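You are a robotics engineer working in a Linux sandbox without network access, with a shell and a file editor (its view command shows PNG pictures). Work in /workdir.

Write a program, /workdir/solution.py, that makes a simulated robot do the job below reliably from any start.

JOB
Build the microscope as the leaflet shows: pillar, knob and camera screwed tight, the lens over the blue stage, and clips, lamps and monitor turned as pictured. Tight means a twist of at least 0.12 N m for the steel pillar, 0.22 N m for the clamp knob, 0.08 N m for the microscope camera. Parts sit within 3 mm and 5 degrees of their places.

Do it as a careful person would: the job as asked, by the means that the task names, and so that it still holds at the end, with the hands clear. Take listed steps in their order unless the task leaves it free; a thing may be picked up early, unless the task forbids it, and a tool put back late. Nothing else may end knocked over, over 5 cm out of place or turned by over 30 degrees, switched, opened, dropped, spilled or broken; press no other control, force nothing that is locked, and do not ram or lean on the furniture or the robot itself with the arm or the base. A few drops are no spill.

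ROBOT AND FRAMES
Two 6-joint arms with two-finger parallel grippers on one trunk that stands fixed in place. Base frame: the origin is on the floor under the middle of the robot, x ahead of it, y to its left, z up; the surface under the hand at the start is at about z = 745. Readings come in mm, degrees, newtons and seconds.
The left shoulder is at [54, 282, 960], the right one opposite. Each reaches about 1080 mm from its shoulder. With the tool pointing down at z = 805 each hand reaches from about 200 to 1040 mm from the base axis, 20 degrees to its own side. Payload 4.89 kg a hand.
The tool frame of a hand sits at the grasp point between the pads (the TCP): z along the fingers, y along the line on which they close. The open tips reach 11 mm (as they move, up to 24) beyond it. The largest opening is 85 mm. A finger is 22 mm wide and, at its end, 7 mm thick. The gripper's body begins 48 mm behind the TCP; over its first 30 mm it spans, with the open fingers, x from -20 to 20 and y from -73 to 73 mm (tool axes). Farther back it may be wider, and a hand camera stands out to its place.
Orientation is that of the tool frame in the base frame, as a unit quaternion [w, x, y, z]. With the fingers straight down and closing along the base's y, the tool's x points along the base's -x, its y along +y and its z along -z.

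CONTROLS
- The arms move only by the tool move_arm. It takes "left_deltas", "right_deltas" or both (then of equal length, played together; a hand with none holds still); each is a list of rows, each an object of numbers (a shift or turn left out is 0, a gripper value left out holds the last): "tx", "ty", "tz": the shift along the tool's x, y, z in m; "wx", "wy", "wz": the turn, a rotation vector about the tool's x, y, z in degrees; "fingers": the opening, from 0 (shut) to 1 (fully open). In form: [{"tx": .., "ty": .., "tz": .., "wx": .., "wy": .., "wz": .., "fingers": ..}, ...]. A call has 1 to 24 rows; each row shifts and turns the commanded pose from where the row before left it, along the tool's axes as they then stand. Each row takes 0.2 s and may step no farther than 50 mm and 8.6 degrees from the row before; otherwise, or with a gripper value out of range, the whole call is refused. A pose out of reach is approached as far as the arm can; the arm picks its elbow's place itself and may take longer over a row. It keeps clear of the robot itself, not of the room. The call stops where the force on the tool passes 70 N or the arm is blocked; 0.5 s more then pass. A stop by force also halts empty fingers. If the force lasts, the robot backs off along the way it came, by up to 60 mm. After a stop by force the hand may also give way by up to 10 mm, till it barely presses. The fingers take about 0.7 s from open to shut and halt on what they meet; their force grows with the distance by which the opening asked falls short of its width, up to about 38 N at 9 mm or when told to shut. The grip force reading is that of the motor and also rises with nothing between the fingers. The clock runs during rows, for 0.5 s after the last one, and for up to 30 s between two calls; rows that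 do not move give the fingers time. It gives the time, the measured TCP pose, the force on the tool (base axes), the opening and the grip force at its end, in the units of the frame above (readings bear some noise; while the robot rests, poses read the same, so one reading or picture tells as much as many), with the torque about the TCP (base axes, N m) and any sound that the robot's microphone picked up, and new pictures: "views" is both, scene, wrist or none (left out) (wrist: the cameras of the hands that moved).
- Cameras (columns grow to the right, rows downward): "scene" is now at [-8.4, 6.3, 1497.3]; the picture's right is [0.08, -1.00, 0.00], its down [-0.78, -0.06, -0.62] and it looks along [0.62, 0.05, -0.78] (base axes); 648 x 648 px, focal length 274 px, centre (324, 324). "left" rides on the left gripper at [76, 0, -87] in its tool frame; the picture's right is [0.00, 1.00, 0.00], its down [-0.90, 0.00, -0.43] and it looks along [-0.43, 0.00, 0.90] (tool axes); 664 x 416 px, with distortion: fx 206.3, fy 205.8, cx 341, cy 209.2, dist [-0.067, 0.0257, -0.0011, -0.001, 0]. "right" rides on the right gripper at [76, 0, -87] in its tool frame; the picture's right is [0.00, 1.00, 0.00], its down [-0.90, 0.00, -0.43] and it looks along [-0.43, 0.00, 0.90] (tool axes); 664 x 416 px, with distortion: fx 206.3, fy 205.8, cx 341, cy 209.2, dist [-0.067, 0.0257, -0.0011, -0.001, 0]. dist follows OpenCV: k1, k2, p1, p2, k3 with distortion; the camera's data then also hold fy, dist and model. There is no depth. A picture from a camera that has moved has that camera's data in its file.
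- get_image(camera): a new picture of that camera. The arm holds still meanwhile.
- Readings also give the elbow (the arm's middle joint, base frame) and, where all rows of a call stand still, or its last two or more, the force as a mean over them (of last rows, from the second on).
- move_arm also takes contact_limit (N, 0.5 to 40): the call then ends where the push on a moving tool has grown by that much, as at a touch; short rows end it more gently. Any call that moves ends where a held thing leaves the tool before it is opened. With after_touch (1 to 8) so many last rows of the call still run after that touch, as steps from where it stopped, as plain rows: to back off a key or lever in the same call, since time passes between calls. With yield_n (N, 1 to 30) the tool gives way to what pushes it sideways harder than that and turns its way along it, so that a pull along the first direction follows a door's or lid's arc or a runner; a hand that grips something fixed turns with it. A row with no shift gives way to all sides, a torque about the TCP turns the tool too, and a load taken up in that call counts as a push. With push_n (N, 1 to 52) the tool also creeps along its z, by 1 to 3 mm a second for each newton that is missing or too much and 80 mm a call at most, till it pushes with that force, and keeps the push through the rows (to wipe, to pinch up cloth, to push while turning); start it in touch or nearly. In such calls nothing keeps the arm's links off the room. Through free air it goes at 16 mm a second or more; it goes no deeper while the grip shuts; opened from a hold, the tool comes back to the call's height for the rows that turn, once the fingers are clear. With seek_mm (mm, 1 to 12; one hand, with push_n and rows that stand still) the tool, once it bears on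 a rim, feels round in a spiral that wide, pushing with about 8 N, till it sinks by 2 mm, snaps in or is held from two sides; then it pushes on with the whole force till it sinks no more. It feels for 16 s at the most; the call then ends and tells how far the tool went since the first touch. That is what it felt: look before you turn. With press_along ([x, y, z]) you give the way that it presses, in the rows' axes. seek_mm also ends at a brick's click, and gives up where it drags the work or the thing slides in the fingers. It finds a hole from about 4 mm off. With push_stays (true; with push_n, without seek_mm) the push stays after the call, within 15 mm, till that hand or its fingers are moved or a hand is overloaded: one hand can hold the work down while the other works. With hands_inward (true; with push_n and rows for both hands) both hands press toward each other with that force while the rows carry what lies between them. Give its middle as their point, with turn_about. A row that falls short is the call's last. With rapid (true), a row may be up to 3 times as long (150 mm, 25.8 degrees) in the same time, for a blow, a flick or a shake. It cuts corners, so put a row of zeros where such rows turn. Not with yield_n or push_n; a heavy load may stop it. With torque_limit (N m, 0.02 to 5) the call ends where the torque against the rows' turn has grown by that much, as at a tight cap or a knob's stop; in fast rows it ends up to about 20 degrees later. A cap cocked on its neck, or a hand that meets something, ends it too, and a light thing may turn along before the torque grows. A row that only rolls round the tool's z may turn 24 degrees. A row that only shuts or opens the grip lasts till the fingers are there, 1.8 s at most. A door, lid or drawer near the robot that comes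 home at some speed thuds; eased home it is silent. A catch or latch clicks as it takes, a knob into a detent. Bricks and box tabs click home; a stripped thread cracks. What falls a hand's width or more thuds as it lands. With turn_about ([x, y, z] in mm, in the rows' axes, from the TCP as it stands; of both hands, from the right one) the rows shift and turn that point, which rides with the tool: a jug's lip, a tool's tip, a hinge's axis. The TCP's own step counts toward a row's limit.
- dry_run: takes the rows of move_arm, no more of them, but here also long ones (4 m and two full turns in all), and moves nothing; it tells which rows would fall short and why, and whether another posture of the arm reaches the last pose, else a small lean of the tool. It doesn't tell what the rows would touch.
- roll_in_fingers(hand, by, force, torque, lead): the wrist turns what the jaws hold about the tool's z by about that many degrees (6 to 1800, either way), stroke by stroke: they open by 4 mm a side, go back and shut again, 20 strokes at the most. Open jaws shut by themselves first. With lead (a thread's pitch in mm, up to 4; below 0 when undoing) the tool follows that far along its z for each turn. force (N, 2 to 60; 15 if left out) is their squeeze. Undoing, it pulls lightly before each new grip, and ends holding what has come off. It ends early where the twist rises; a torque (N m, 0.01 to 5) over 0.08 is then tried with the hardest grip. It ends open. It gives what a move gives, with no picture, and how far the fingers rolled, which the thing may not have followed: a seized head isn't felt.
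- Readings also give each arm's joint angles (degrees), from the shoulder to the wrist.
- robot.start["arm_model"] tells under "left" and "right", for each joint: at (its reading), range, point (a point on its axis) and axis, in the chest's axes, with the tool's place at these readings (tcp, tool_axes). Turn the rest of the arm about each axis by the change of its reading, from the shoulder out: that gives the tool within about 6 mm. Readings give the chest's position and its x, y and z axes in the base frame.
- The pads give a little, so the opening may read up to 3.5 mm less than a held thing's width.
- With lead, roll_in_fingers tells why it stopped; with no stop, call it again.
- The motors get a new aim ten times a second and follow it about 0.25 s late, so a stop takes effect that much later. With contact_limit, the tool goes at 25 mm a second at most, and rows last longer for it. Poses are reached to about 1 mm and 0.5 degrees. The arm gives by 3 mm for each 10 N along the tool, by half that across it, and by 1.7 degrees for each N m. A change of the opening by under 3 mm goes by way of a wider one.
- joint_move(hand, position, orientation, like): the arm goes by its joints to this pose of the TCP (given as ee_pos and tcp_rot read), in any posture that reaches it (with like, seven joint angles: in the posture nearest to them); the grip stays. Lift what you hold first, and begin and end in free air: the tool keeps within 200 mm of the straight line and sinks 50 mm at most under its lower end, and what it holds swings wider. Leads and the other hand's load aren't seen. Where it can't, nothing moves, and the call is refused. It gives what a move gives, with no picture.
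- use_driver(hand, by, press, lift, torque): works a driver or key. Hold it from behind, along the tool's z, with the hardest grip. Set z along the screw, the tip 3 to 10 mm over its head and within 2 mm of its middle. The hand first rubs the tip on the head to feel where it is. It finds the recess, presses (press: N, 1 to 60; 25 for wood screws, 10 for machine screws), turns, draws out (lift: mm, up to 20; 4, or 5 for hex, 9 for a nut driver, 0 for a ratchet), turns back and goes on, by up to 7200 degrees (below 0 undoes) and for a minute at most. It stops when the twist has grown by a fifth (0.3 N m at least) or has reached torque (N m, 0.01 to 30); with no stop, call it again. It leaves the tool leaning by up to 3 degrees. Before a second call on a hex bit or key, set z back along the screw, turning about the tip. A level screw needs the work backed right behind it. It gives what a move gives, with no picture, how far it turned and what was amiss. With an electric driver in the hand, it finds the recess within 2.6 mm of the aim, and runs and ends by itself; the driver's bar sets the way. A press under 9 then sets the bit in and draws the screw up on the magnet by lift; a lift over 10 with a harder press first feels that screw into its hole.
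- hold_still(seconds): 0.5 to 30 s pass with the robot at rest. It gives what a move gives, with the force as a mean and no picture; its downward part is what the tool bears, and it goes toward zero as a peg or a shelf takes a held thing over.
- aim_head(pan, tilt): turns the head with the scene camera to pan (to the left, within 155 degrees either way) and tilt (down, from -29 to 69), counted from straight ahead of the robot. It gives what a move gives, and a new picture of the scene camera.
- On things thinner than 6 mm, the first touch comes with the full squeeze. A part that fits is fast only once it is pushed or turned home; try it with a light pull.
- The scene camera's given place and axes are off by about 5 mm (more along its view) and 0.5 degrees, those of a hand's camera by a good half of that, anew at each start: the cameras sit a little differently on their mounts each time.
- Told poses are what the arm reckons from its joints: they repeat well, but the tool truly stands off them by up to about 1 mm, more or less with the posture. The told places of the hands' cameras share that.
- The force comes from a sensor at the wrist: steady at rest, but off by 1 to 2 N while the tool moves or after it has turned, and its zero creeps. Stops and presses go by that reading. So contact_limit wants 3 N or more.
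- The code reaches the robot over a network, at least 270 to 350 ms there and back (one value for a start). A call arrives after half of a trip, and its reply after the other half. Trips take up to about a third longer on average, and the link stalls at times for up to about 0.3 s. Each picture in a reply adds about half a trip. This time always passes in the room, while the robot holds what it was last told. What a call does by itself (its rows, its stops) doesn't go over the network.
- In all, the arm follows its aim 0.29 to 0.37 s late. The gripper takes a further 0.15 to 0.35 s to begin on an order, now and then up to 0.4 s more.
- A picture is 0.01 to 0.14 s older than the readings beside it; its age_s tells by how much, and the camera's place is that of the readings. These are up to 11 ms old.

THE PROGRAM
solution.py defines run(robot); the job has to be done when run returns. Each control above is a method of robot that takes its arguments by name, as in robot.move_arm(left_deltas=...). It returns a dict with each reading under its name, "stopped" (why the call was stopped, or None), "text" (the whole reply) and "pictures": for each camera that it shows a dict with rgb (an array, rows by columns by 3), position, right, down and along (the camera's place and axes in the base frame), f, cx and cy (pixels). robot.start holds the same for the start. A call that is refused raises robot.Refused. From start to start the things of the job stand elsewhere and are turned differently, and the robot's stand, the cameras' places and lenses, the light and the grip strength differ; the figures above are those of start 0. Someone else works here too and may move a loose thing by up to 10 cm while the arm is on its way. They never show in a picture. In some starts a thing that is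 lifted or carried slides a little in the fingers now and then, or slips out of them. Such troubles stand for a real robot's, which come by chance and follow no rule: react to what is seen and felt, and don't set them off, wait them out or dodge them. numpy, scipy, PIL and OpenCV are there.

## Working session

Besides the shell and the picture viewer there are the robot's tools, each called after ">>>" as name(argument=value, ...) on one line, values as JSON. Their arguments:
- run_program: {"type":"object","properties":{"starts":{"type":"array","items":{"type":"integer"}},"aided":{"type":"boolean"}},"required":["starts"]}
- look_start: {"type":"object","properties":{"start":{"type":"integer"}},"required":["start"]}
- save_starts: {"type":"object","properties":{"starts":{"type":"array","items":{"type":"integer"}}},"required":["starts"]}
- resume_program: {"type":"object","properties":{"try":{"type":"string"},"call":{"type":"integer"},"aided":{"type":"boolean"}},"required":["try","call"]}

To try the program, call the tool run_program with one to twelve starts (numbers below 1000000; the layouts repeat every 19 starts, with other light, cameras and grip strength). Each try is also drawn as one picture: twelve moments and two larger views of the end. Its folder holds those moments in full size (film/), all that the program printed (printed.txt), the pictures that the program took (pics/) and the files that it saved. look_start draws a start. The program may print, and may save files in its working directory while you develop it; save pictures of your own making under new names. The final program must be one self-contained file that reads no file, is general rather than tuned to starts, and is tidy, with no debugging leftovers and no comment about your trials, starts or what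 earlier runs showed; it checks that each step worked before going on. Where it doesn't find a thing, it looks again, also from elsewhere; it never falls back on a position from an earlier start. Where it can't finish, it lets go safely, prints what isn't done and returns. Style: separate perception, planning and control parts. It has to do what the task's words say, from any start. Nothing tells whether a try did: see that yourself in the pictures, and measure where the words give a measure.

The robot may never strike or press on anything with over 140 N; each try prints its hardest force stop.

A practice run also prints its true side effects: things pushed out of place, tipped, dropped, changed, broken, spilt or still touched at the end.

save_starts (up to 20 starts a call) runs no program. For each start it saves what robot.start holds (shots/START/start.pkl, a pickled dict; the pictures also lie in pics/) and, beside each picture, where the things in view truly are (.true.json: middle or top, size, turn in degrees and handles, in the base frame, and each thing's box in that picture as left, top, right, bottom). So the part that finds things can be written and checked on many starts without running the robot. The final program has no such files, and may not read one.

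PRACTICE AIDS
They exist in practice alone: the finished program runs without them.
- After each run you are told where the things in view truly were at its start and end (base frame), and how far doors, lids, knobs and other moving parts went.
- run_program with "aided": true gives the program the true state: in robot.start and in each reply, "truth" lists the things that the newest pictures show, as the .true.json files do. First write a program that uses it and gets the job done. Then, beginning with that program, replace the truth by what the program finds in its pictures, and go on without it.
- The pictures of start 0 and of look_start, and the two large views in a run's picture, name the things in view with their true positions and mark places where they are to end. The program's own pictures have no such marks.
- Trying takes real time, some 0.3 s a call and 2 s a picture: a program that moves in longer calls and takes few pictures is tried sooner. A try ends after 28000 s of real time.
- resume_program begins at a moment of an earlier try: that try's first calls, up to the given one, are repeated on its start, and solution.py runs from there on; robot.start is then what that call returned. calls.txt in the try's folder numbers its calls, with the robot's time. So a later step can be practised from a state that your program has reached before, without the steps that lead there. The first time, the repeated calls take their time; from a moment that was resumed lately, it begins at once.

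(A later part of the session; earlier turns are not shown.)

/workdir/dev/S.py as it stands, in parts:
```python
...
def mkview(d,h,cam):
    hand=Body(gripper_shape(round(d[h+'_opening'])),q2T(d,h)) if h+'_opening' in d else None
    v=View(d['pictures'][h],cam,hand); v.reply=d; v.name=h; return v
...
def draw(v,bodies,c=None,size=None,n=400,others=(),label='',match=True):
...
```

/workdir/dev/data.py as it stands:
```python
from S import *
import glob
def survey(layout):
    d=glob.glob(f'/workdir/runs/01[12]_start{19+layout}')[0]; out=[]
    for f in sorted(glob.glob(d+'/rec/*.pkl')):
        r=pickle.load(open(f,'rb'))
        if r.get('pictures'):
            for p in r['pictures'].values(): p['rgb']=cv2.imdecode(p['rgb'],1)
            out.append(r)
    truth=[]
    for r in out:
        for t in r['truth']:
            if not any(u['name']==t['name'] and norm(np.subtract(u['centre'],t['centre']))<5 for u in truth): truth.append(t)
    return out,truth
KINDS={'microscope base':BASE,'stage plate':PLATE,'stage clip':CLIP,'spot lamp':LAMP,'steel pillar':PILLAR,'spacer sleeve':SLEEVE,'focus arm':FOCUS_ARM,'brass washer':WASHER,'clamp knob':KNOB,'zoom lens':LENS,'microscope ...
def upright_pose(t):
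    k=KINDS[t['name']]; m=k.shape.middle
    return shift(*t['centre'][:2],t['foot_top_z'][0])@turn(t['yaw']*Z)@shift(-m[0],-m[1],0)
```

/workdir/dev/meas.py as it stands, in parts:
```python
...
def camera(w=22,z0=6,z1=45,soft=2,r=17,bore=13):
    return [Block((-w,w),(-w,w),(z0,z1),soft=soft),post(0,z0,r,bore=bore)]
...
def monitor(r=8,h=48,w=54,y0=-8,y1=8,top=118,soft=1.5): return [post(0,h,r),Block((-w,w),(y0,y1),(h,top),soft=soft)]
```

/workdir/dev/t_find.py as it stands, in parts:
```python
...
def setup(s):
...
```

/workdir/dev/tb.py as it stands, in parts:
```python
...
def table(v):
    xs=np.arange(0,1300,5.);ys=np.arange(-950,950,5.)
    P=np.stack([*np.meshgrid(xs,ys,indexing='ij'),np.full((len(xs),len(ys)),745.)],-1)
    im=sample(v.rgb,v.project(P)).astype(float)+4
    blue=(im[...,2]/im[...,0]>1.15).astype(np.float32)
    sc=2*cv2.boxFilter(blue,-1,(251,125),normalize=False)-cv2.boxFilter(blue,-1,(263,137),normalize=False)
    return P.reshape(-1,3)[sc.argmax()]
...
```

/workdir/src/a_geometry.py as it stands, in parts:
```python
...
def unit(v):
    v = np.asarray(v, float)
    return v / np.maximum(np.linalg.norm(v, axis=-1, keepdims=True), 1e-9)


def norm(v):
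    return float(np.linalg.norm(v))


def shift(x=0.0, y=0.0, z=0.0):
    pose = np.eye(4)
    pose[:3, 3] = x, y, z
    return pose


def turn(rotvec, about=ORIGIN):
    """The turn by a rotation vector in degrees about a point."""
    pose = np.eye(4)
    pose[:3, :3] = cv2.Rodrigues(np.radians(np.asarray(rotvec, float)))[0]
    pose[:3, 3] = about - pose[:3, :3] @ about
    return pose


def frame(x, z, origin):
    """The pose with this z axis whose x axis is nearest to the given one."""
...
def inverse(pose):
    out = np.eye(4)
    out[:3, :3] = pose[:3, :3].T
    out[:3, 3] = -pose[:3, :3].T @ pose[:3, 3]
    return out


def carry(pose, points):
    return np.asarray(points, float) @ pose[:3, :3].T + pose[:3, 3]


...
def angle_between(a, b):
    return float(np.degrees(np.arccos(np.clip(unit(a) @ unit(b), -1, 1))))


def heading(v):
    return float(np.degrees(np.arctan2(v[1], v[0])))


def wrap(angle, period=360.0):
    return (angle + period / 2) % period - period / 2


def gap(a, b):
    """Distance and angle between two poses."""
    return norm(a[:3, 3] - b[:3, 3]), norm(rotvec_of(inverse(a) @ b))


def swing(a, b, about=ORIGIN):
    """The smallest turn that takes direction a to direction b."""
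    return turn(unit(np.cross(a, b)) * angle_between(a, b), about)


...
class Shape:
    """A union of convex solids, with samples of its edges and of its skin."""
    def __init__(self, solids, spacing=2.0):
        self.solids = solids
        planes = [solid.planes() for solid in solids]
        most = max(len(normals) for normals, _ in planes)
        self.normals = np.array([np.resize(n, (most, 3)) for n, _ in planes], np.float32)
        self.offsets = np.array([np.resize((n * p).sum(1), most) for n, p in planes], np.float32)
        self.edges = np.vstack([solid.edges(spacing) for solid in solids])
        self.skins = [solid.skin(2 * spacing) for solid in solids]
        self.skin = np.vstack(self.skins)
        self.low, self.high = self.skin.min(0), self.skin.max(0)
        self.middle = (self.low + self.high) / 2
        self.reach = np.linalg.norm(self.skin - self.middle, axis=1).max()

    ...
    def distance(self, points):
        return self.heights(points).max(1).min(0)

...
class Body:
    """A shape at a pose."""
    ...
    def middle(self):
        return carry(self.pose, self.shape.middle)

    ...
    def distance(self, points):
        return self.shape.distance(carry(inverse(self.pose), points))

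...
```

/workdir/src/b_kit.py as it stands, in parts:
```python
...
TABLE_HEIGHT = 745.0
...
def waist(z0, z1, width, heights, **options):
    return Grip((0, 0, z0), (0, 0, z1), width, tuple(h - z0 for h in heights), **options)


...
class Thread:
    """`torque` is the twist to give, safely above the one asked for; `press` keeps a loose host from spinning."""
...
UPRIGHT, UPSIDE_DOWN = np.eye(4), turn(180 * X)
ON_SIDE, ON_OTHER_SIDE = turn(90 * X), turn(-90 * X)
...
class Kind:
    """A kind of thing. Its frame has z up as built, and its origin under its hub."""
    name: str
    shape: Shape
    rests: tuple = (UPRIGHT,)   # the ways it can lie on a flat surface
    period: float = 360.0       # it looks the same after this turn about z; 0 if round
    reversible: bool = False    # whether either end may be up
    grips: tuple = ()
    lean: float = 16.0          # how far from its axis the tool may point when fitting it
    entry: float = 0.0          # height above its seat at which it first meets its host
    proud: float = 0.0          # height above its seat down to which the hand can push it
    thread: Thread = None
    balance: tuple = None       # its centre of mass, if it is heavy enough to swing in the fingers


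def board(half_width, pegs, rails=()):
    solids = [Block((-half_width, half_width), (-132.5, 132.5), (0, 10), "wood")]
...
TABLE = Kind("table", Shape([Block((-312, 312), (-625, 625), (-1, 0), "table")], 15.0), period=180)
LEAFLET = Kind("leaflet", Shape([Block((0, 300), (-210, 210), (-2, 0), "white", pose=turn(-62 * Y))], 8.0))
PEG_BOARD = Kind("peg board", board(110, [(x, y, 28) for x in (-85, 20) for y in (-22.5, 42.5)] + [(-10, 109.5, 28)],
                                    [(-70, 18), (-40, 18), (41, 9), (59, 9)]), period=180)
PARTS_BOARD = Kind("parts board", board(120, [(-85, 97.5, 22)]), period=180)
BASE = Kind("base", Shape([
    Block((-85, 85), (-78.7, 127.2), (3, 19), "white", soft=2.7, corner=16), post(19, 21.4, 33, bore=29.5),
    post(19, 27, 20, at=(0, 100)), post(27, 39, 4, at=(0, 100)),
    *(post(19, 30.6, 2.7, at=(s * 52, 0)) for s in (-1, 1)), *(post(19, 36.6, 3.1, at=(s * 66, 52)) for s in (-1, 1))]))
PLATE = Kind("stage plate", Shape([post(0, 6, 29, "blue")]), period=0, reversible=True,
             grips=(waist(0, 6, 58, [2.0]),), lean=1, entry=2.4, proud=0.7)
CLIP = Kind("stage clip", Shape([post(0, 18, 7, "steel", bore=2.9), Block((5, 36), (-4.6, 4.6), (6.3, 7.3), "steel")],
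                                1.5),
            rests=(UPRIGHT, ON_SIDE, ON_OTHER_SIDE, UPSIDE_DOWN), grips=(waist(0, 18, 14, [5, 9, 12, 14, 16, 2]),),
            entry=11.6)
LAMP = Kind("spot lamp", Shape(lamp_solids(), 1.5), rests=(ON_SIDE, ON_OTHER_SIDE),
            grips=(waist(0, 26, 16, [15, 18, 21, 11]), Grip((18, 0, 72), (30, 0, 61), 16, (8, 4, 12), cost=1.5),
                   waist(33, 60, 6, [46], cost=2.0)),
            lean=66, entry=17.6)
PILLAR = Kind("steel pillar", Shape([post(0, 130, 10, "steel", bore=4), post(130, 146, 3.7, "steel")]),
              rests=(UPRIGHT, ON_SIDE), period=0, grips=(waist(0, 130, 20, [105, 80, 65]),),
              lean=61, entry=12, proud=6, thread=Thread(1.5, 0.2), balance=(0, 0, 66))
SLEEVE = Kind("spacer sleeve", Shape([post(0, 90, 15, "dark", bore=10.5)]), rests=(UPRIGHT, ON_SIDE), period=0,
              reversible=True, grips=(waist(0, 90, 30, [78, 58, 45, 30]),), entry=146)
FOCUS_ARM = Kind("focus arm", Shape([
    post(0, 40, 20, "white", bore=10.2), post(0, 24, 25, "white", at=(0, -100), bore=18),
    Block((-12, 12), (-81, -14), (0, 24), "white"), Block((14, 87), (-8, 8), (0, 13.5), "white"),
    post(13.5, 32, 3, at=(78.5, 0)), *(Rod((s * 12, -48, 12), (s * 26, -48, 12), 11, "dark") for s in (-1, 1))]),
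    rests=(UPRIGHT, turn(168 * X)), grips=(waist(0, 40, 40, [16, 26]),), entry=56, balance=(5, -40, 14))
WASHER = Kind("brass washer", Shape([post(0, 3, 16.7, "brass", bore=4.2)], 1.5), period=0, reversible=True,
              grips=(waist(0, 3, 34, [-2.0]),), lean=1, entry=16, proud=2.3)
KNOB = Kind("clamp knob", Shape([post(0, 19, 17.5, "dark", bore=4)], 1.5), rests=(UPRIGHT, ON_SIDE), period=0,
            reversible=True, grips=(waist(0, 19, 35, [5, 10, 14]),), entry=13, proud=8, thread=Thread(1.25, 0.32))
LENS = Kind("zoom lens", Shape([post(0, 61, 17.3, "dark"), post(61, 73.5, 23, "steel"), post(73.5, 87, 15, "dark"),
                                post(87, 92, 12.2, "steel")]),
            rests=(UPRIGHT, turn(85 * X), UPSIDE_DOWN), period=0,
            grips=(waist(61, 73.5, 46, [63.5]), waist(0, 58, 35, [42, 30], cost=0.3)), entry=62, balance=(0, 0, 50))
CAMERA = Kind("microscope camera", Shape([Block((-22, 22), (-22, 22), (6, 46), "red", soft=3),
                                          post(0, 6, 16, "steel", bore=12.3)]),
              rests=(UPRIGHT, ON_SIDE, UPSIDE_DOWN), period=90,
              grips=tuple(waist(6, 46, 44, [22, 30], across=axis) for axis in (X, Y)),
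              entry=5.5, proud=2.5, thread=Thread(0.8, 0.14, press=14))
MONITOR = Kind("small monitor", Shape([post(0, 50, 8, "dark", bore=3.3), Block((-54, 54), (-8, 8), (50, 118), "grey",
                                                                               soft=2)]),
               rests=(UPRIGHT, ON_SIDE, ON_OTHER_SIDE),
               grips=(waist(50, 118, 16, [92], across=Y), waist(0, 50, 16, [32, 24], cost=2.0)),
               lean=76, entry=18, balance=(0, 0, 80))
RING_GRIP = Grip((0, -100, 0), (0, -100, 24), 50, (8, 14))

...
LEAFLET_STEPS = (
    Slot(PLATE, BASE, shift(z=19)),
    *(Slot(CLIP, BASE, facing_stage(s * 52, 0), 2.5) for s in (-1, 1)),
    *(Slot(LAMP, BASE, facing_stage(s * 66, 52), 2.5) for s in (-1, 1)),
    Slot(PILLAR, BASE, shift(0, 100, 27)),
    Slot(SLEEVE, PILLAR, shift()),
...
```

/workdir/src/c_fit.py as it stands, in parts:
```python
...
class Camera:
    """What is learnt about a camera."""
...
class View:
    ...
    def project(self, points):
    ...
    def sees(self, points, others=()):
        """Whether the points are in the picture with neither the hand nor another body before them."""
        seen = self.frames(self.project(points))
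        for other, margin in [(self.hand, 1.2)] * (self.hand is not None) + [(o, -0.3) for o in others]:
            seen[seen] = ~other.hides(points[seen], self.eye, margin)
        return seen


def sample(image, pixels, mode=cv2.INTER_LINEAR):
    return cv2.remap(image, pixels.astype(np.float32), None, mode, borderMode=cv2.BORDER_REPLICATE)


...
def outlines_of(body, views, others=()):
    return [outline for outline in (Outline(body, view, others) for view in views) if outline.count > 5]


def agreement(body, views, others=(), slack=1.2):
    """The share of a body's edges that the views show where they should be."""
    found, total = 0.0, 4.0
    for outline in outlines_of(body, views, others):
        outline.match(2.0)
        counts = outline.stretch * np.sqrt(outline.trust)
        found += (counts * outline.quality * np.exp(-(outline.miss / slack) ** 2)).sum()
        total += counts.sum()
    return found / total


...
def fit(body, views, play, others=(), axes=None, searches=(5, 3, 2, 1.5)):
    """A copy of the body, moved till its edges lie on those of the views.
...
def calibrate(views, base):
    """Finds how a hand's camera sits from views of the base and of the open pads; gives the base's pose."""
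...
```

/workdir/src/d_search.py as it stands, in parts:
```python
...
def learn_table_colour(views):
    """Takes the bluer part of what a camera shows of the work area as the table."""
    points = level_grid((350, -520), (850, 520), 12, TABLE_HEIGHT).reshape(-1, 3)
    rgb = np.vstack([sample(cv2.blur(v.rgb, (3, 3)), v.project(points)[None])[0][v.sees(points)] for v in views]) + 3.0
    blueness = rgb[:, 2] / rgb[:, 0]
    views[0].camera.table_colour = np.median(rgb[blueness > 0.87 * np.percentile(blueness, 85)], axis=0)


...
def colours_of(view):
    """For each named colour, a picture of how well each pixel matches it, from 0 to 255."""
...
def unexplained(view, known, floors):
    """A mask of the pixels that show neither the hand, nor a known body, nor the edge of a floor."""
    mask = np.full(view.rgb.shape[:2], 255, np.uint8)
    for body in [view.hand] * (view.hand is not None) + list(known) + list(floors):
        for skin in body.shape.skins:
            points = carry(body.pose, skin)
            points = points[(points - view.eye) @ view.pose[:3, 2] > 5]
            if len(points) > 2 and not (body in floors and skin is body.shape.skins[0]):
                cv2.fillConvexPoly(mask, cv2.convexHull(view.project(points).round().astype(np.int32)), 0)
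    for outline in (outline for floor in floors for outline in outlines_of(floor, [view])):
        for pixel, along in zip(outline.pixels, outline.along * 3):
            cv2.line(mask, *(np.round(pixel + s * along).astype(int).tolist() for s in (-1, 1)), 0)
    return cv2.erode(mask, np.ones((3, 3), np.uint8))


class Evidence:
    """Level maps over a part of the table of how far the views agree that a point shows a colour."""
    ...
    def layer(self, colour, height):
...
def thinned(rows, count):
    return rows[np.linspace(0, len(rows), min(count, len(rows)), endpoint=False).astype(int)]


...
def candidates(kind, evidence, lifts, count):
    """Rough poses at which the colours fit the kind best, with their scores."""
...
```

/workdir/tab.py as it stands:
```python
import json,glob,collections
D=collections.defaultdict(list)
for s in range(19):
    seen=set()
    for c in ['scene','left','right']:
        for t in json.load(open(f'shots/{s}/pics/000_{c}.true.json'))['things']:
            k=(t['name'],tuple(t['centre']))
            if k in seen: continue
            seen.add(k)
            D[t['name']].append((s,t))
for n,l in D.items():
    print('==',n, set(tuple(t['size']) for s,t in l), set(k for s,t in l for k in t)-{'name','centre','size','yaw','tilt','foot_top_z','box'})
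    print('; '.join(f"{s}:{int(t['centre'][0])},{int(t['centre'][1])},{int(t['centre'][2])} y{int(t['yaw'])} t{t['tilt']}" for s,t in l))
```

```bash
cd /workdir && python3 - <<'E'
import re
p='src/b_kit.py'; s=open(p).read()
s=s.replace('''    balance: tuple = None       # its centre of mass, if it is heavy enough to swing in the fingers
''','''    balance: tuple = None       # its centre of mass, if it is heavy enough to swing in the fingers
    stands: bool = True         # whether it can stand upright without a peg
    twins: tuple = ()           # turns after which it looks much the same
''')
s=s.replace('''grips=(waist(0, 18, 14, [5, 9, 12, 14, 16, 2]),),
            entry=11.6)''','''grips=(waist(0, 18, 14, [5, 9, 12, 14, 16, 2]),),
            entry=11.6, twins=tuple(turn(angle * X, 9 * Z) for angle in (90, 180, 270)))''')
s=s.replace('''rests=(ON_SIDE, ON_OTHER_SIDE),
            grips=(waist(0, 26''','''rests=(ON_SIDE, ON_OTHER_SIDE, UPRIGHT),
            grips=(waist(0, 26''').replace("lean=66, entry=17.6)","lean=66, entry=17.6, stands=False)")
s=s.replace('''thread=Thread(0.8, 0.14, press=14))''','''thread=Thread(0.8, 0.14, press=14),
              twins=tuple(turn(spin, 26 * Z) for spin in (90 * X, -90 * X, 90 * Y, -90 * Y, 180 * X)))''')
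s=s.replace('''cost=0.3)), entry=62, balance=(0, 0, 50))''','''cost=0.3)), entry=62, balance=(0, 0, 50),
            twins=(turn(180 * X, 46 * Z),))''')
s=s.replace("lean=76, entry=18, balance=(0, 0, 80))","lean=76, entry=18, balance=(0, 0, 80), stands=False)")
s=s.replace('''RING_GRIP =''','''HOLDERS = {PEG_BOARD: (MONITOR, shift(-10, 109.5, 10)), PARTS_BOARD: (PILLAR, shift(-85, 97.5, 10))}
RING_GRIP =''')
open(p,'w').write(s)
E
python3 tab.py | grep -A1 -E "monitor|pillar" | cut -c1-700
cat > /tmp/t1.py <<'E'
import sys; sys.path.insert(0,'/workdir/dev')
from t_find import *
ims=[]
for s in (0,3,9,14):
    W,V,T=setup(s)
    t=[t for t in T if t['name']=='small monitor'][0]
    b=Body(MONITOR.shape,upright_pose(t))
    VV=sorted(V,key=lambda v:norm(v.eye-b.middle))
    VV=[v for v in VV if v.sees(b.middle[None]).all()][:6]
    for v in VV: ims.append(draw(v,[b],n=220,label=f'{s} %d'%carry(inverse(b.pose),v.eye)[1]))
cv2.imwrite('/tmp/a.png',mosaic(ims,6))
E
python3 /tmp/t1.py
```

```text
== small monitor {(108.0, 17.0, 118.0)} set()
0:572,325,814 y-90 t0; 1:722,275,814 y-90 t0; 2:662,320,814 y-92 t0; 3:672,375,814 y-90 t0; 4:549,334,814 y-87 t0; 5:649,212,814 y-94 t0; 6:525,288,814 y-98 t0; 7:603,368,814 y-87 t0; 8:758,222,814 y-91 t0; 9:713,242,814 y-94 t0; 10:614,254,814 y-99 t0; 11:637,281,814 y-95 t0; 12:545,308,814 y-94 t0; 13:675,270,814 y-97 t0; 14:572,225,814 y-90 t0; 15:672,305,814 y-95 t0; 16:663,311,814 y-93 t0; 17:672,225,814 y-90 t0; 18:680,233,814 y-90 t0
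== steel pillar {(20.0, 20.0, 146.0)} set()
0:560,-140,828 y-90 t0; 1:671,-223,828 y-93 t0; 2:659,-126,828 y-91 t0; 3:630,-132,828 y-90 t0; 4:560,-140,828 y-90 t0; 5:660,-240,828 y-90 t0; 6:485,-222,828 y-80 t0; 7:581,-133,828 y-90 t0; 8:799,-242,828 y-92 t0; 9:632,-163,828 y-89 t0; 10:560,-240,828 y-90 t0; 11:660,-206,828 y-91 t0; 12:569,-137,828 y-92 t0; 13:697,-205,828 y-87 t0; 14:560,-240,828 y-90 t0; 15:626,-197,828 y-92 t0; 16:660,-140,828 y-90 t0; 17:635,-282,828 y-94 t0; 18:641,-226,828 y-87 t0
0 [0.5  0.37] [0.54 0.55 0.58 0.58 0.43 0.4  0.71 0.73] [0.64] [('par', 90), ('par', -90)]
3 [0.34 0.42] [0.51 0.55 0.58 0.58 0.39 0.37 0.72 0.71] [0.53] [('par', -90), ('par', 90)]
9 [0.35 0.28] [0.52 0.52 0.51 0.5  0.44 0.43 0.74 0.73] [0.49] [('peg', 86), ('par', 91)]
14 [0.44 0.34] [0.5  0.56 0.56 0.56 0.43 0.41 0.75 0.73] [0.78] [('peg', -90), ('par', 90)]
```

View /tmp/a.png

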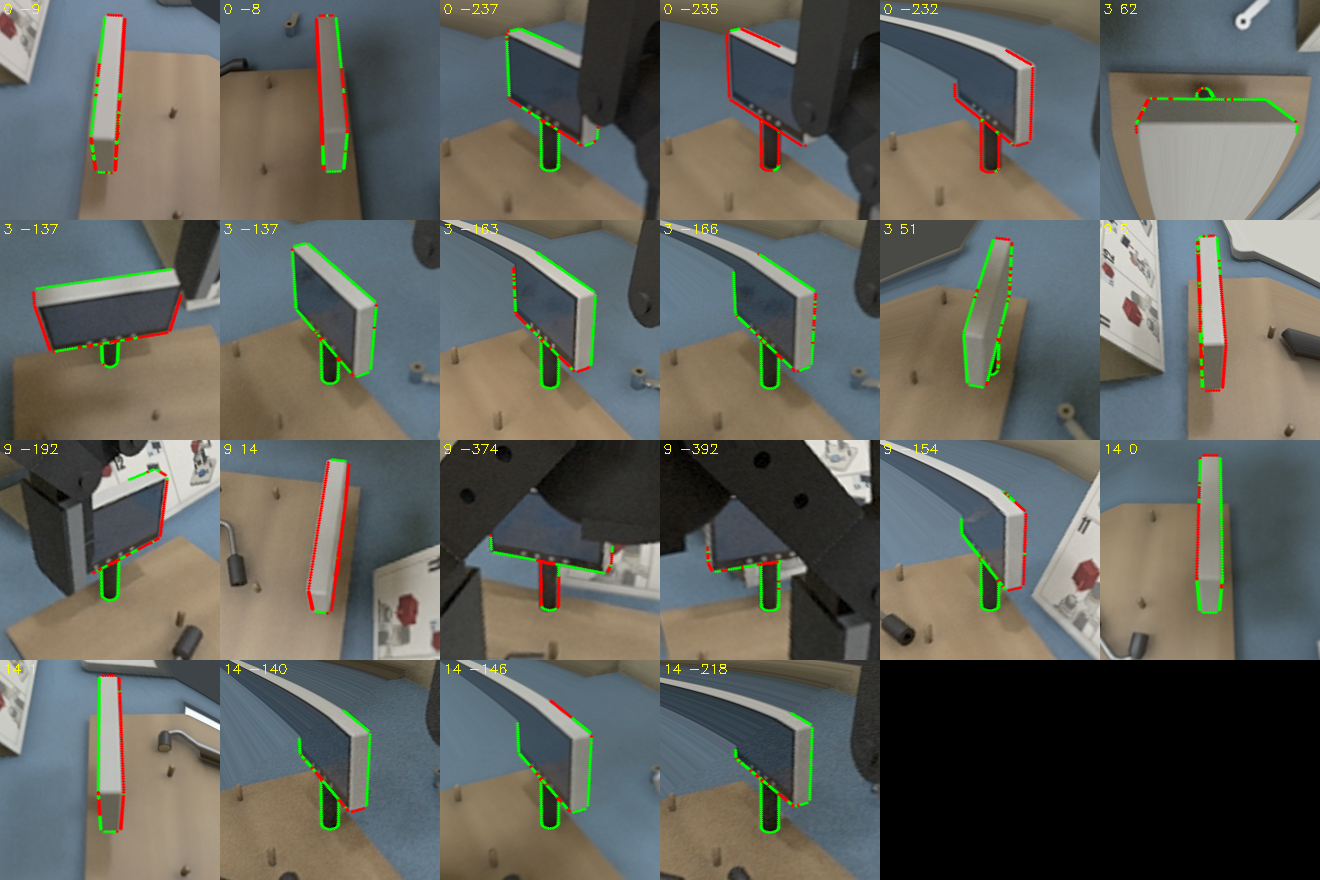

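```bash
cd /workdir && cat > src/e_world.py <<'E'


# ======================================================================================
# Perception: what stands where
# ======================================================================================

LEVEL_PLAY = np.array([8, 8, 0.3, 0.01, 0.01, 15])
FREE_PLAY = np.array([8, 8, 6, 25, 25, 20])
WIDE_SEARCH = (7, 5, 4, 3, 2, 1.5)
POSSIBLE, CERTAIN = 0.22, 0.42      # scores of a thing's likeness
WALL_GAP = 30


@dataclass(eq=False)
class Thing(Body):
    kind: Kind = None
    slot: Slot = None       # where it is built in
    score: float = 0.0

    def at(self, pose):
        return Body(self.shape, pose)


def thing_of(kind, pose):
    return Thing(kind.shape, pose, kind)


def canonical(kind, pose):
    """Among the poses that look the same, the one whose z and y axes point most nearly up."""
    if kind.reversible and pose[2, 2] < 0:
        pose = pose @ turn(180 * X, kind.shape.middle * Z)
    if kind.period < 360 and abs(pose[2, 2]) < 0.999:
        spin = heading(pose[2, :2]) - 90
        pose = pose @ turn((spin - wrap(spin, kind.period) if kind.period else spin) * Z)
    return pose


def visible_share(body, view, others):
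    return view.sees(carry(body.pose, thinned(body.shape.skin, 23)), others).mean()


def best_views(body, views, others, count=4):
    near = sorted(views, key=lambda view: norm(view.eye - body.middle))[:3 * count]
    worth = {view: (visible_share(body, view, others) / max(norm(view.eye - body.middle), 170)) ** 2 for view in near}
    best = sorted(near, key=worth.get, reverse=True)[:count]
    return [view for view in best if worth[view] > 0.12 * worth[best[0]]]


def colour_at(view, colour, points, others):
    """How well those of the points that the view sees show a colour, from 0 to 1."""
    return sample(colours_of(view)[colour], view.project(points)[None])[0][view.sees(points, others)] / 255


def colour_match(body, views, others):
    """How well the visible parts of a body show their colours."""
    matches = []
    for solid, skin in zip(body.shape.solids, body.shape.skins):
        if solid.colour:
            points = thinned(skin, 24)
            points = carry(body.pose, points + 2.5 * unit(skin.mean(0) - points))
            match = np.concatenate([colour_at(view, solid.colour, points, others) for view in views] + [[0.4] * 2]).mean()
            matches.append(0.4 + 0.6 * match if solid.colour == "steel" else match)
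    return float(np.mean(matches))


def screen_faces_backward(monitor, views, others):
    """Whether the side of the monitor that should be its dark screen looks like its white back."""
    vote = 0.0
    for view in views:
        side = unit(view.eye - monitor.middle) @ monitor.pose[:3, 1]
        face = [(x, 8.5 * np.sign(side), z) for x in range(-40, 41, 10) for z in (72, 84, 96)]
        vote += side * abs(side) * (colour_at(view, "white", carry(monitor.pose, face), others) - 0.2).sum()
    return vote < 0


class World:
    """The table in its corner of the room, and the things on it."""

    def __init__(self, overview):
        learn_table_colour([overview])
        rough = candidates(TABLE, Evidence([overview], (100, -900), (1250, 900), 8), [0], 1)[0][1]
        pose = fit(Body(TABLE.shape, rough), [overview], LEVEL_PLAY).pose
        self.table = Body(TABLE.shape, frame(pose[:3, 0] * np.sign(pose[0, 0]), Z, [*pose[:2, 3], TABLE_HEIGHT]))
        self.things = []

    def all_of(self, *kinds):
        return [thing for thing in self.things if thing.kind in kinds]

    @property
    def base(self):
        return self.all_of(BASE)[0]

    @property
    def boards(self):
        return self.all_of(*HOLDERS)

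    @property
    def assembly(self):
        return [self.base] + [thing for thing in self.things if thing.slot]

    @property
    def loose_parts(self):
        return [thing for thing in self.things if thing.kind.grips and not thing.slot]

    def missing(self):
        """The kinds of the parts whose places are not known."""
        kinds = [slot.kind for slot in LEAFLET_STEPS]
        return [kind for kind in SEARCH_ORDER for _ in range(kinds.count(kind) - len(self.all_of(kind)))]

    def built_in(self, slot):
        return next((thing for thing in self.things if thing.slot is slot), None)

    def seat(self, slot):
        """Where a slot's part belongs, given where its host is."""
        host = self.all_of(slot.host)[0].pose
        return (host if slot.host.period else frame(self.base.pose[:3, 0], Z, host[:3, 3])) @ slot.seat

    def around(self, thing, reach=160):
        return [other for other in self.things
                if other is not thing and norm(other.middle - thing.middle) < reach + other.shape.reach]

    def screens(self, thing):
        """The things that may hide this one."""
        return [other for other in self.around(thing) if other.kind not in HOLDERS]

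    def table_area(self):
        skin = self.table.skin()
        return skin.min(0), skin.max(0)

    def floor_heights(self, points, grown=0.0):
        """The height of the table, board, rail or base under each point."""
        heights = np.full(len(points), TABLE_HEIGHT)
        for floor in self.all_of(BASE, *HOLDERS):
            for solid in (solid for solid in floor.shape.solids if isinstance(solid, Block)):
                pose = floor.pose @ solid.pose
                over = (np.abs(carry(inverse(pose), points)[:, :2]) < solid.half[:2] + grown).all(1)
                heights[over] = np.maximum(heights[over], pose[2, 3] + solid.half[2])
        return heights

    def laid_flat(self, kind, pose):
        """The nearest pose in which the part lies flat on what is under it."""
        pose = canonical(kind, pose)
        rest = max(kind.rests, key=lambda r: r[2, :3] @ pose[2, :3])
        pose = swing(pose[:3, :3] @ rest[2, :3], Z, carry(pose, kind.shape.middle)) @ pose
        skin = carry(pose, kind.shape.skin)
        return shift(z=-(skin[:, 2] - self.floor_heights(skin, -1.5)).min()) @ pose

    def settle(self, thing, pose, views, others):
        """Fits a loose part from a rough pose: lying flat, unless the views show it to lean. Gives score and pose."""
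        level = fit(thing.at(pose), views, LEVEL_PLAY, others, searches=WIDE_SEARCH[:2])
        free = fit(level, views, FREE_PLAY, others, searches=WIDE_SEARCH[1:])
        flat = fit(thing.at(self.laid_flat(thing.kind, free.pose)), views, LEVEL_PLAY, others, searches=WIDE_SEARCH[2:])
        skin = flat.skin()
        propped = np.ptp(self.floor_heights(skin, 4)) > 2 or any(o.distance(skin).min() < 3 for o in others)
        if propped:
            free = max(free, fit(thing.at(pose), views, FREE_PLAY, others, searches=WIDE_SEARCH),
                       key=lambda body: agreement(body, views, others))
        edges, best = max((agreement(flat, views, others), flat),
                          (agreement(free, views, others) - (0.03 if propped else 0.12), free), key=lambda pair: pair[0])
        skin = best.skin()
        sunk = [np.mean(other.distance(skin) < 0.5) for other in others if other.kind is thing.kind]
        if max(sunk + [np.mean(other.distance(skin) < -2) for other in self.around(thing)], default=0) > 0.2:
            edges = 0.0
        return edges * np.sqrt(colour_match(best, views, others)), canonical(thing.kind, best.pose)

    def recognise(self, thing, views):
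        """Fits a loose part where it is thought to be, in each way up that looks alike, and scores it."""
        others = self.screens(thing)
        views = best_views(thing, views, others)
        fits = [self.settle(thing, thing.pose, views, others)]
        if fits[0][0] > 0.7 * POSSIBLE:
            fits += [self.settle(thing, fits[0][1] @ twin, views, others) for twin in thing.kind.twins]
        thing.score, thing.pose = max(fits, key=lambda result: result[0] + 0.03 * (result[1][2, 2] > 0.8))
        if thing.kind is MONITOR and screen_faces_backward(thing, views, others):
            thing.pose = thing.pose @ turn(180 * Z)
        return thing

    def find(self, kind, evidence):
        """The likeliest part of this kind among what the evidence leaves unexplained, or None."""
        poses = [board.pose @ turn(angle * Z) @ HOLDERS[board.kind][1]
                 for board in self.boards if HOLDERS[board.kind][0] is kind for angle in (0, 180)]
        ranked = candidates(kind, evidence, (0, 10, 19), 10)
        poses += [pose for rough, pose in ranked if rough > 0.5 * ranked[0][0]]
        tried = []
        for pose in poses:
            tried.append(self.recognise(thing_of(kind, pose), evidence.views))
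            if tried[-1].score > CERTAIN + 0.05:
                break
        return max((thing for thing in tried if thing.score > POSSIBLE), key=lambda thing: thing.score, default=None)

    def take_stock(self, views):
        """Adds those of the missing parts that the views seem to show, and gives them."""
        found, evidence = [], None
        for kind in self.missing():
            if evidence is None or found and kind in (PILLAR, KNOB, CLIP):
                known = [thing for thing in self.things if thing.kind not in HOLDERS]
                evidence = Evidence(views, *self.table_area(), 2.5, known, [self.table, self.base] + self.boards)
            thing = self.find(kind, evidence)
            if thing:
                self.things.append(thing)
                found.append(thing)
                self.turn_board_to(thing)
        return found

    def turn_board_to(self, thing):
        """A board looks alike both ways round, but for the part that stands on its peg."""
        for board in self.boards:
            kind, peg = HOLDERS[board.kind]
            turned = board.pose @ turn(180 * Z)
            if kind is thing.kind and gap(turned @ peg, thing.pose)[0] < gap(board.pose @ peg, thing.pose)[0]:
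                board.pose = turned

    def read_overview(self, view):
        """Roughly places the leaflet, the base and the boards by a picture of the head's camera."""
        evidence = Evidence([view], *self.table_area(), 5)
        for kind in (LEAFLET, BASE):
            rough = Body(kind.shape, candidates(kind, evidence, [0], 1)[0][1])
            self.things.append(thing_of(kind, fit(rough, [view], LEVEL_PLAY).pose))
        for _, pose in candidates(PEG_BOARD, evidence, [0], 12):
            if len(self.boards) < len(HOLDERS) and all(gap(pose, board.pose)[0] > 220 for board in self.boards):
                self.things.append(thing_of(PEG_BOARD, pose))

    def sharpen(self, thing, views):
        """Tells by nearer views just where a large thing is, which board it is or which way round the base stands."""
        views = best_views(thing, views, ())
        if thing.kind in HOLDERS:
            options = [(kind, Body(Shape(kind.shape.solids[:1], 4.0), thing.pose)) for kind in HOLDERS]
        else:
            options = [(thing.kind, thing.at(turn(angle * Z, thing.middle) @ thing.pose))
                       for angle in ((0, 180) if thing.kind is BASE else (0,))]
        fits = [(kind, fit(body, views, 2 * LEVEL_PLAY, searches=(14, 10) + WIDE_SEARCH)) for kind, body in options]
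        thing.kind, best = max(fits, key=lambda result: agreement(result[1], views))
        thing.shape, thing.pose = thing.kind.shape, best.pose
E
python3 - <<'E'
p='/workdir/src/b_kit.py'; s=open(p).read()
s=s.replace('HOLDERS = {','SEARCH_ORDER = (MONITOR, FOCUS_ARM, CAMERA, PLATE, WASHER, LENS, SLEEVE, PILLAR, KNOB, LAMP, CLIP)\nHOLDERS = {')
open(p,'w').write(s)
p='/workdir/src/c_fit.py'; s=open(p).read()
s=s.replace('''    found, total = 0.0, 4.0
    for outline in outlines_of(body, views, others):
        outline.match(2.0)
''','''    outlines = outlines_of(body, views, others)
    found, total = 0.0, 0.08 * max((outline.whole for outline in outlines), default=1)
    for outline in outlines:
        outline.match(2.0)
''')
open(p,'w').write(s)
p='/workdir/src/d_search.py'; s=open(p).read()
s=s.replace("for body in [view.hand] * (view.hand is not None) + list(known) + list(floors):","for body in {view.hand, *known, *floors} - {None}:")
s=s.replace('''        for pixel, along in zip(outline.pixels, outline.along * 3):
            cv2.line(mask, *(np.round(pixel + s * along).astype(int).tolist() for s in (-1, 1)), 0)
''','''        half = 0.7 * outline.body.shape.spacing * outline.tangents
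        for ends in view.project(carry(outline.body.pose, np.stack([outline.local - half, outline.local + half], 1))):
            cv2.line(mask, *ends.round().astype(int).tolist(), 0)
''')
open(p,'w').write(s)
p='/workdir/src/a_geometry.py'; s=open(p).read()
s=s.replace("        self.solids = solids\n","        self.solids, self.spacing = solids, spacing\n")
open(p,'w').write(s)
E
cat > dev/t_find.py <<'E'
import sys; sys.path.insert(0,'/workdir/dev')
from data import *
import time
cv2.setNumThreads(1)
def setup(s):
    R,T=survey(s); v=mkview(R[1],'scene',Camera()); W=World(v); W.read_overview(v)
    C={h:Camera() for h in ('left','right')}; V=[mkview(r,h,C[h]) for r in R[2:] for h in r['pictures']]
    for h in C:
        U=[v for v in V if v.name==h]; learn_table_colour(U)
        if h=='left': W.sharpen(W.base,U[-3:])
        P=calibrate(U[-4:],W.base)
        if h=='left': W.base.pose=shift(z=745-P[2,3])@P
        C[h].bias=shift(*(W.base.pose[:3,3]-P[:3,3]))
    for t in W.all_of(PEG_BOARD,LEAFLET): W.sharpen(t,V)
    return W,V,T
if __name__=='__main__':
  ims=[]
  for s in map(int,sys.argv[2:]):
    t0=time.time(); W,V,T=setup(s); W.take_stock(V); txt=''
    for th in W.things:
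        k=th.kind
        if k is LEAFLET: continue
        t=min((t for t in T if KINDS.get(t['name']) is k),key=lambda t:norm(th.middle-t['centre'])); e=norm(th.middle-t['centre']); tl=angle_between(th.pose[:3,2],Z)
        dy=wrap(heading(th.pose[:3,0])-t['yaw'],90 if k is CAMERA else 360) if k.period and tl<30 else 0
        if k.grips: txt+=' %s %.2f'%(k.name.split()[-1][:4],th.score)
        if e>3 or abs(tl-min(t['tilt'],180-t['tilt'] if k.reversible else 180))>6 or abs(dy)>5:
            print('   FAIL',s,k.name,'%.1f tilt %d/%d dyaw %d score %.2f'%(e,tl,t['tilt'],dy,th.score))
            ims+=[draw(v,[th],n=250,label=f'{s} {k.name}') for v in best_views(th,V,[],2)]
    print(s,txt,[k.name for k in W.missing()],'%.0fs'%(time.time()-t0))
  if ims: cv2.imwrite(sys.argv[1],mosaic(ims,6))
E
export OMP_NUM_THREADS=1 OPENBLAS_NUM_THREADS=1; (python3 dev/t_find.py /tmp/a.png 0 1 2 3 4 5 6 7 8 9 > /tmp/o1 2>&1 &  python3 dev/t_find.py /tmp/b.png 10 11 12 13 14 15 16 17 18 >/tmp/o2 2>&1; wait); cat /tmp/o1 /tmp/o2
```

```text
0  moni 0.52 arm 0.55 came 0.54 plat 0.64 wash 0.70 lens 0.49 slee 0.71 pill 0.51 knob 0.53 lamp 0.56 clip 0.74 clip 0.60 ['spot lamp'] 17s
   FAIL 1 stage clip 141.3 tilt 85/0 dyaw 0 score 0.40
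1  moni 0.54 arm 0.58 came 0.65 plat 0.73 wash 0.76 lens 0.47 slee 0.62 pill 0.60 knob 0.62 lamp 0.55 lamp 0.48 clip 0.67 clip 0.40 [] 22s
   FAIL 2 stage clip 507.5 tilt 0/0 dyaw 68 score 0.41
   FAIL 2 stage clip 537.3 tilt 171/0 dyaw 0 score 0.35
2  moni 0.67 arm 0.53 came 0.65 plat 0.75 wash 0.74 lens 0.48 slee 0.59 pill 0.52 knob 0.46 lamp 0.63 lamp 0.60 clip 0.41 clip 0.35 [] 22s
   FAIL 3 stage clip 560.4 tilt 0/0 dyaw -97 score 0.54
3  moni 0.63 arm 0.56 came 0.66 plat 0.72 wash 0.76 lens 0.50 slee 0.69 pill 0.60 knob 0.61 lamp 0.49 clip 0.54 clip 0.73 ['spot lamp'] 18s
   FAIL 4 stage clip 125.7 tilt 173/0 dyaw 0 score 0.29
4  moni 0.51 arm 0.62 came 0.53 plat 0.66 wash 0.77 lens 0.50 slee 0.64 pill 0.58 knob 0.59 lamp 0.57 lamp 0.55 clip 0.68 clip 0.29 [] 20s
   FAIL 5 stage clip 275.6 tilt 14/0 dyaw 80 score 0.38
   FAIL 5 stage clip 165.9 tilt 74/0 dyaw 0 score 0.38
5  moni 0.63 arm 0.64 came 0.64 plat 0.71 wash 0.78 lens 0.46 slee 0.66 pill 0.61 knob 0.62 lamp 0.55 lamp 0.49 clip 0.38 clip 0.38 [] 28s
   FAIL 6 spot lamp 4.4 tilt 98/106 dyaw 0 score 0.37
   FAIL 6 stage clip 577.2 tilt 107/0 dyaw 0 score 0.35
6  moni 0.52 arm 0.62 came 0.60 plat 0.65 wash 0.66 lens 0.43 slee 0.60 pill 0.49 knob 0.56 lamp 0.48 lamp 0.37 clip 0.72 clip 0.35 [] 23s
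   FAIL 7 stage clip 498.5 tilt 110/0 dyaw 0 score 0.40
7  moni 0.56 arm 0.63 came 0.66 plat 0.69 wash 0.74 lens 0.51 slee 0.63 pill 0.55 knob 0.56 lamp 0.54 lamp 0.63 clip 0.75 clip 0.40 [] 21s
   FAIL 8 clamp knob 490.3 tilt 89/42 dyaw 0 score 0.56
   FAIL 8 stage clip 497.5 tilt 72/0 dyaw 0 score 0.57
   FAIL 8 stage clip 514.4 tilt 179/0 dyaw 0 score 0.31
8  moni 0.53 arm 0.59 came 0.60 plat 0.61 wash 0.75 lens 0.46 slee 0.64 pill 0.55 knob 0.56 lamp 0.54 lamp 0.53 clip 0.57 clip 0.31 [] 27s
   FAIL 9 stage clip 615.6 tilt 0/0 dyaw -28 score 0.48
9  moni 0.50 arm 0.65 came 0.55 plat 0.62 wash 0.75 lens 0.56 slee 0.56 pill 0.58 knob 0.63 lamp 0.52 lamp 0.57 clip 0.48 clip 0.59 [] 19s
   FAIL 10 base 2.0 tilt 0/0 dyaw -179 score 0.00
10  moni 0.53 arm 0.45 came 0.47 plat 0.61 wash 0.66 lens 0.40 slee 0.55 pill 0.47 knob 0.42 lamp 0.58 lamp 0.49 clip 0.56 clip 0.56 [] 30s
11  moni 0.66 arm 0.58 came 0.62 plat 0.74 wash 0.76 lens 0.43 slee 0.59 pill 0.54 knob 0.51 lamp 0.53 lamp 0.58 clip 0.74 clip 0.76 [] 21s
12  moni 0.62 arm 0.60 came 0.64 plat 0.72 wash 0.75 lens 0.50 slee 0.67 pill 0.61 knob 0.60 lamp 0.65 lamp 0.56 clip 0.76 clip 0.67 [] 20s
   FAIL 13 stage clip 543.7 tilt 11/0 dyaw 154 score 0.31
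13  moni 0.59 arm 0.57 came 0.53 plat 0.65 wash 0.71 lens 0.51 slee 0.63 pill 0.52 knob 0.59 lamp 0.58 lamp 0.53 clip 0.54 clip 0.31 [] 22s
   FAIL 14 stage clip 350.3 tilt 0/6 dyaw -171 score 0.37
14  moni 0.57 arm 0.64 came 0.69 plat 0.72 wash 0.72 lens 0.51 slee 0.69 pill 0.54 knob 0.57 lamp 0.61 lamp 0.54 clip 0.63 clip 0.37 [] 20s
   FAIL 15 zoom lens 3.1 tilt 0/0 dyaw 0 score 0.41
   FAIL 15 stage clip 151.6 tilt 0/0 dyaw 88 score 0.36
15  moni 0.63 arm 0.49 came 0.64 plat 0.68 wash 0.68 lens 0.41 slee 0.65 pill 0.58 knob 0.57 lamp 0.57 lamp 0.53 clip 0.36 clip 0.65 [] 22s
   FAIL 16 small monitor 350.4 tilt 90/0 dyaw 0 score 0.55
   FAIL 16 spot lamp 1.8 tilt 90/105 dyaw 0 score 0.33
   FAIL 16 stage clip 3.2 tilt 0/0 dyaw 1 score 0.56
16  moni 0.55 arm 0.45 came 0.49 plat 0.49 wash 0.53 lens 0.47 slee 0.49 pill 0.46 knob 0.48 lamp 0.55 lamp 0.33 clip 0.56 clip 0.69 [] 22s
17  moni 0.56 arm 0.57 came 0.66 plat 0.68 wash 0.73 lens 0.43 slee 0.64 pill 0.54 knob 0.64 lamp 0.58 lamp 0.49 clip 0.66 clip 0.72 [] 22s
   FAIL 18 stage clip 740.7 tilt 91/0 dyaw 0 score 0.37
18  moni 0.55 arm 0.59 came 0.61 plat 0.65 wash 0.68 lens 0.51 slee 0.69 pill 0.53 knob 0.56 lamp 0.51 lamp 0.50 clip 0.56 clip 0.37 [] 22s
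```

View /tmp/a.png

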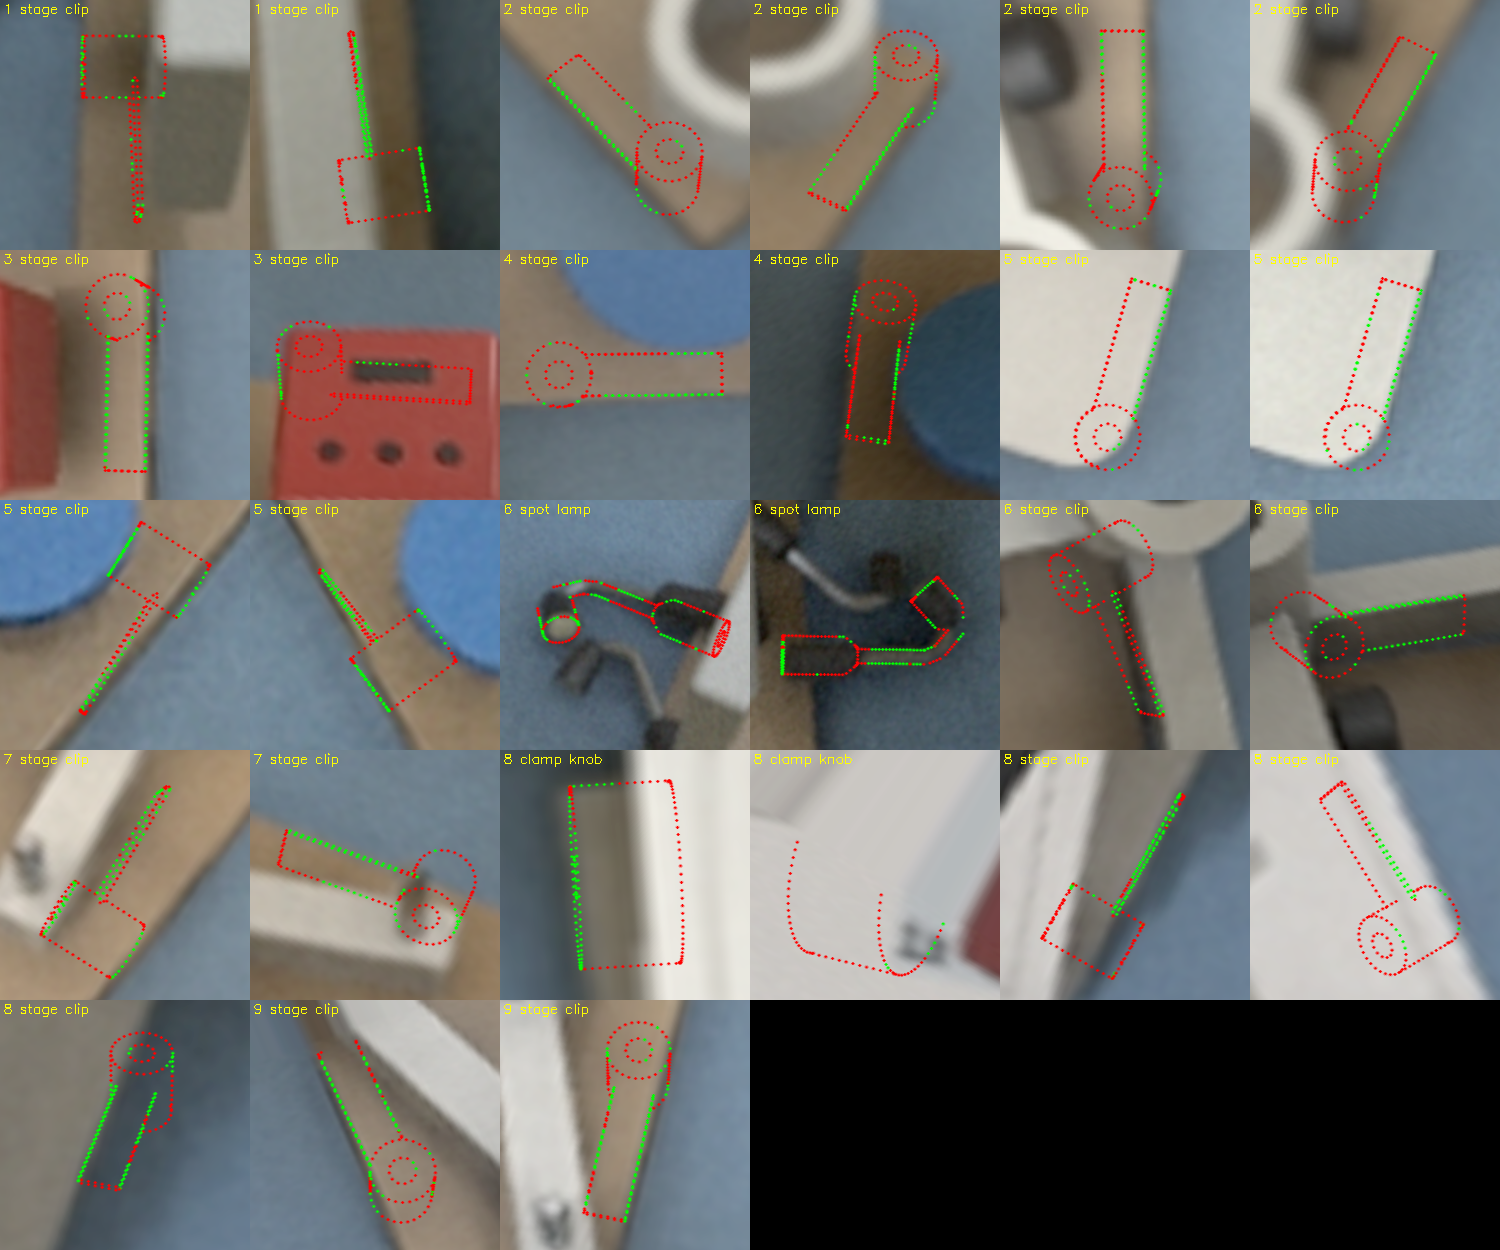

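```bash
cd /workdir && cat > /tmp/t1.py <<'E'
import sys; sys.path.insert(0,'/workdir/dev')
from t_find import *
ims=[]
for s in (2,5,9):
    W,V,T=setup(s); W.take_stock(V); W.things=[t for t in W.things if t.kind is not CLIP]
    known = [thing for thing in W.things if thing.kind not in HOLDERS]
    E = Evidence(V, *W.table_area(), 2.5, known, [W.table, W.base] + W.boards)
    im=cv2.cvtColor(E.layer('steel',10),cv2.COLOR_GRAY2BGR); im=cv2.resize(im,None,fx=2,fy=2)
    C=candidates(CLIP,E,(0,10,19),60)
    for t in T:
        if t['name']=='stage clip':
            p=(np.array(t['centre'][:2])-E.low)/2.5*2; cv2.circle(im,(int(p[1]),int(p[0])),26,(0,255,0),1)
            print(s,[(i,round(r,2),round(norm(carry(P,CLIP.shape.middle)-t['centre']))) for i,(r,P) in enumerate(C) if norm(carry(P,CLIP.shape.middle)-t['centre'])<25],round(C[0][0],2))
    for r,P in C[:10]:
        p=(carry(P,CLIP.shape.middle)[:2]-E.low)/2.5*2; cv2.circle(im,(int(p[1]),int(p[0])),20,(0,0,255),1)
    ims.append(im[::-1,::-1])
cv2.imwrite('/tmp/c.png',np.vstack([i[:500,:1000] for i in ims]))
E
python3 /tmp/t1.py
```

```text
2 [(22, 0.66, 1), (46, 0.63, 3)] 0.74
2 [] 0.74
5 [] 0.75
5 [(24, 0.62, 14), (28, 0.61, 15), (32, 0.6, 21)] 0.75
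9 [(10, 0.69, 2), (35, 0.64, 2)] 0.73
9 [(6, 0.69, 2), (50, 0.62, 5)] 0.73
```

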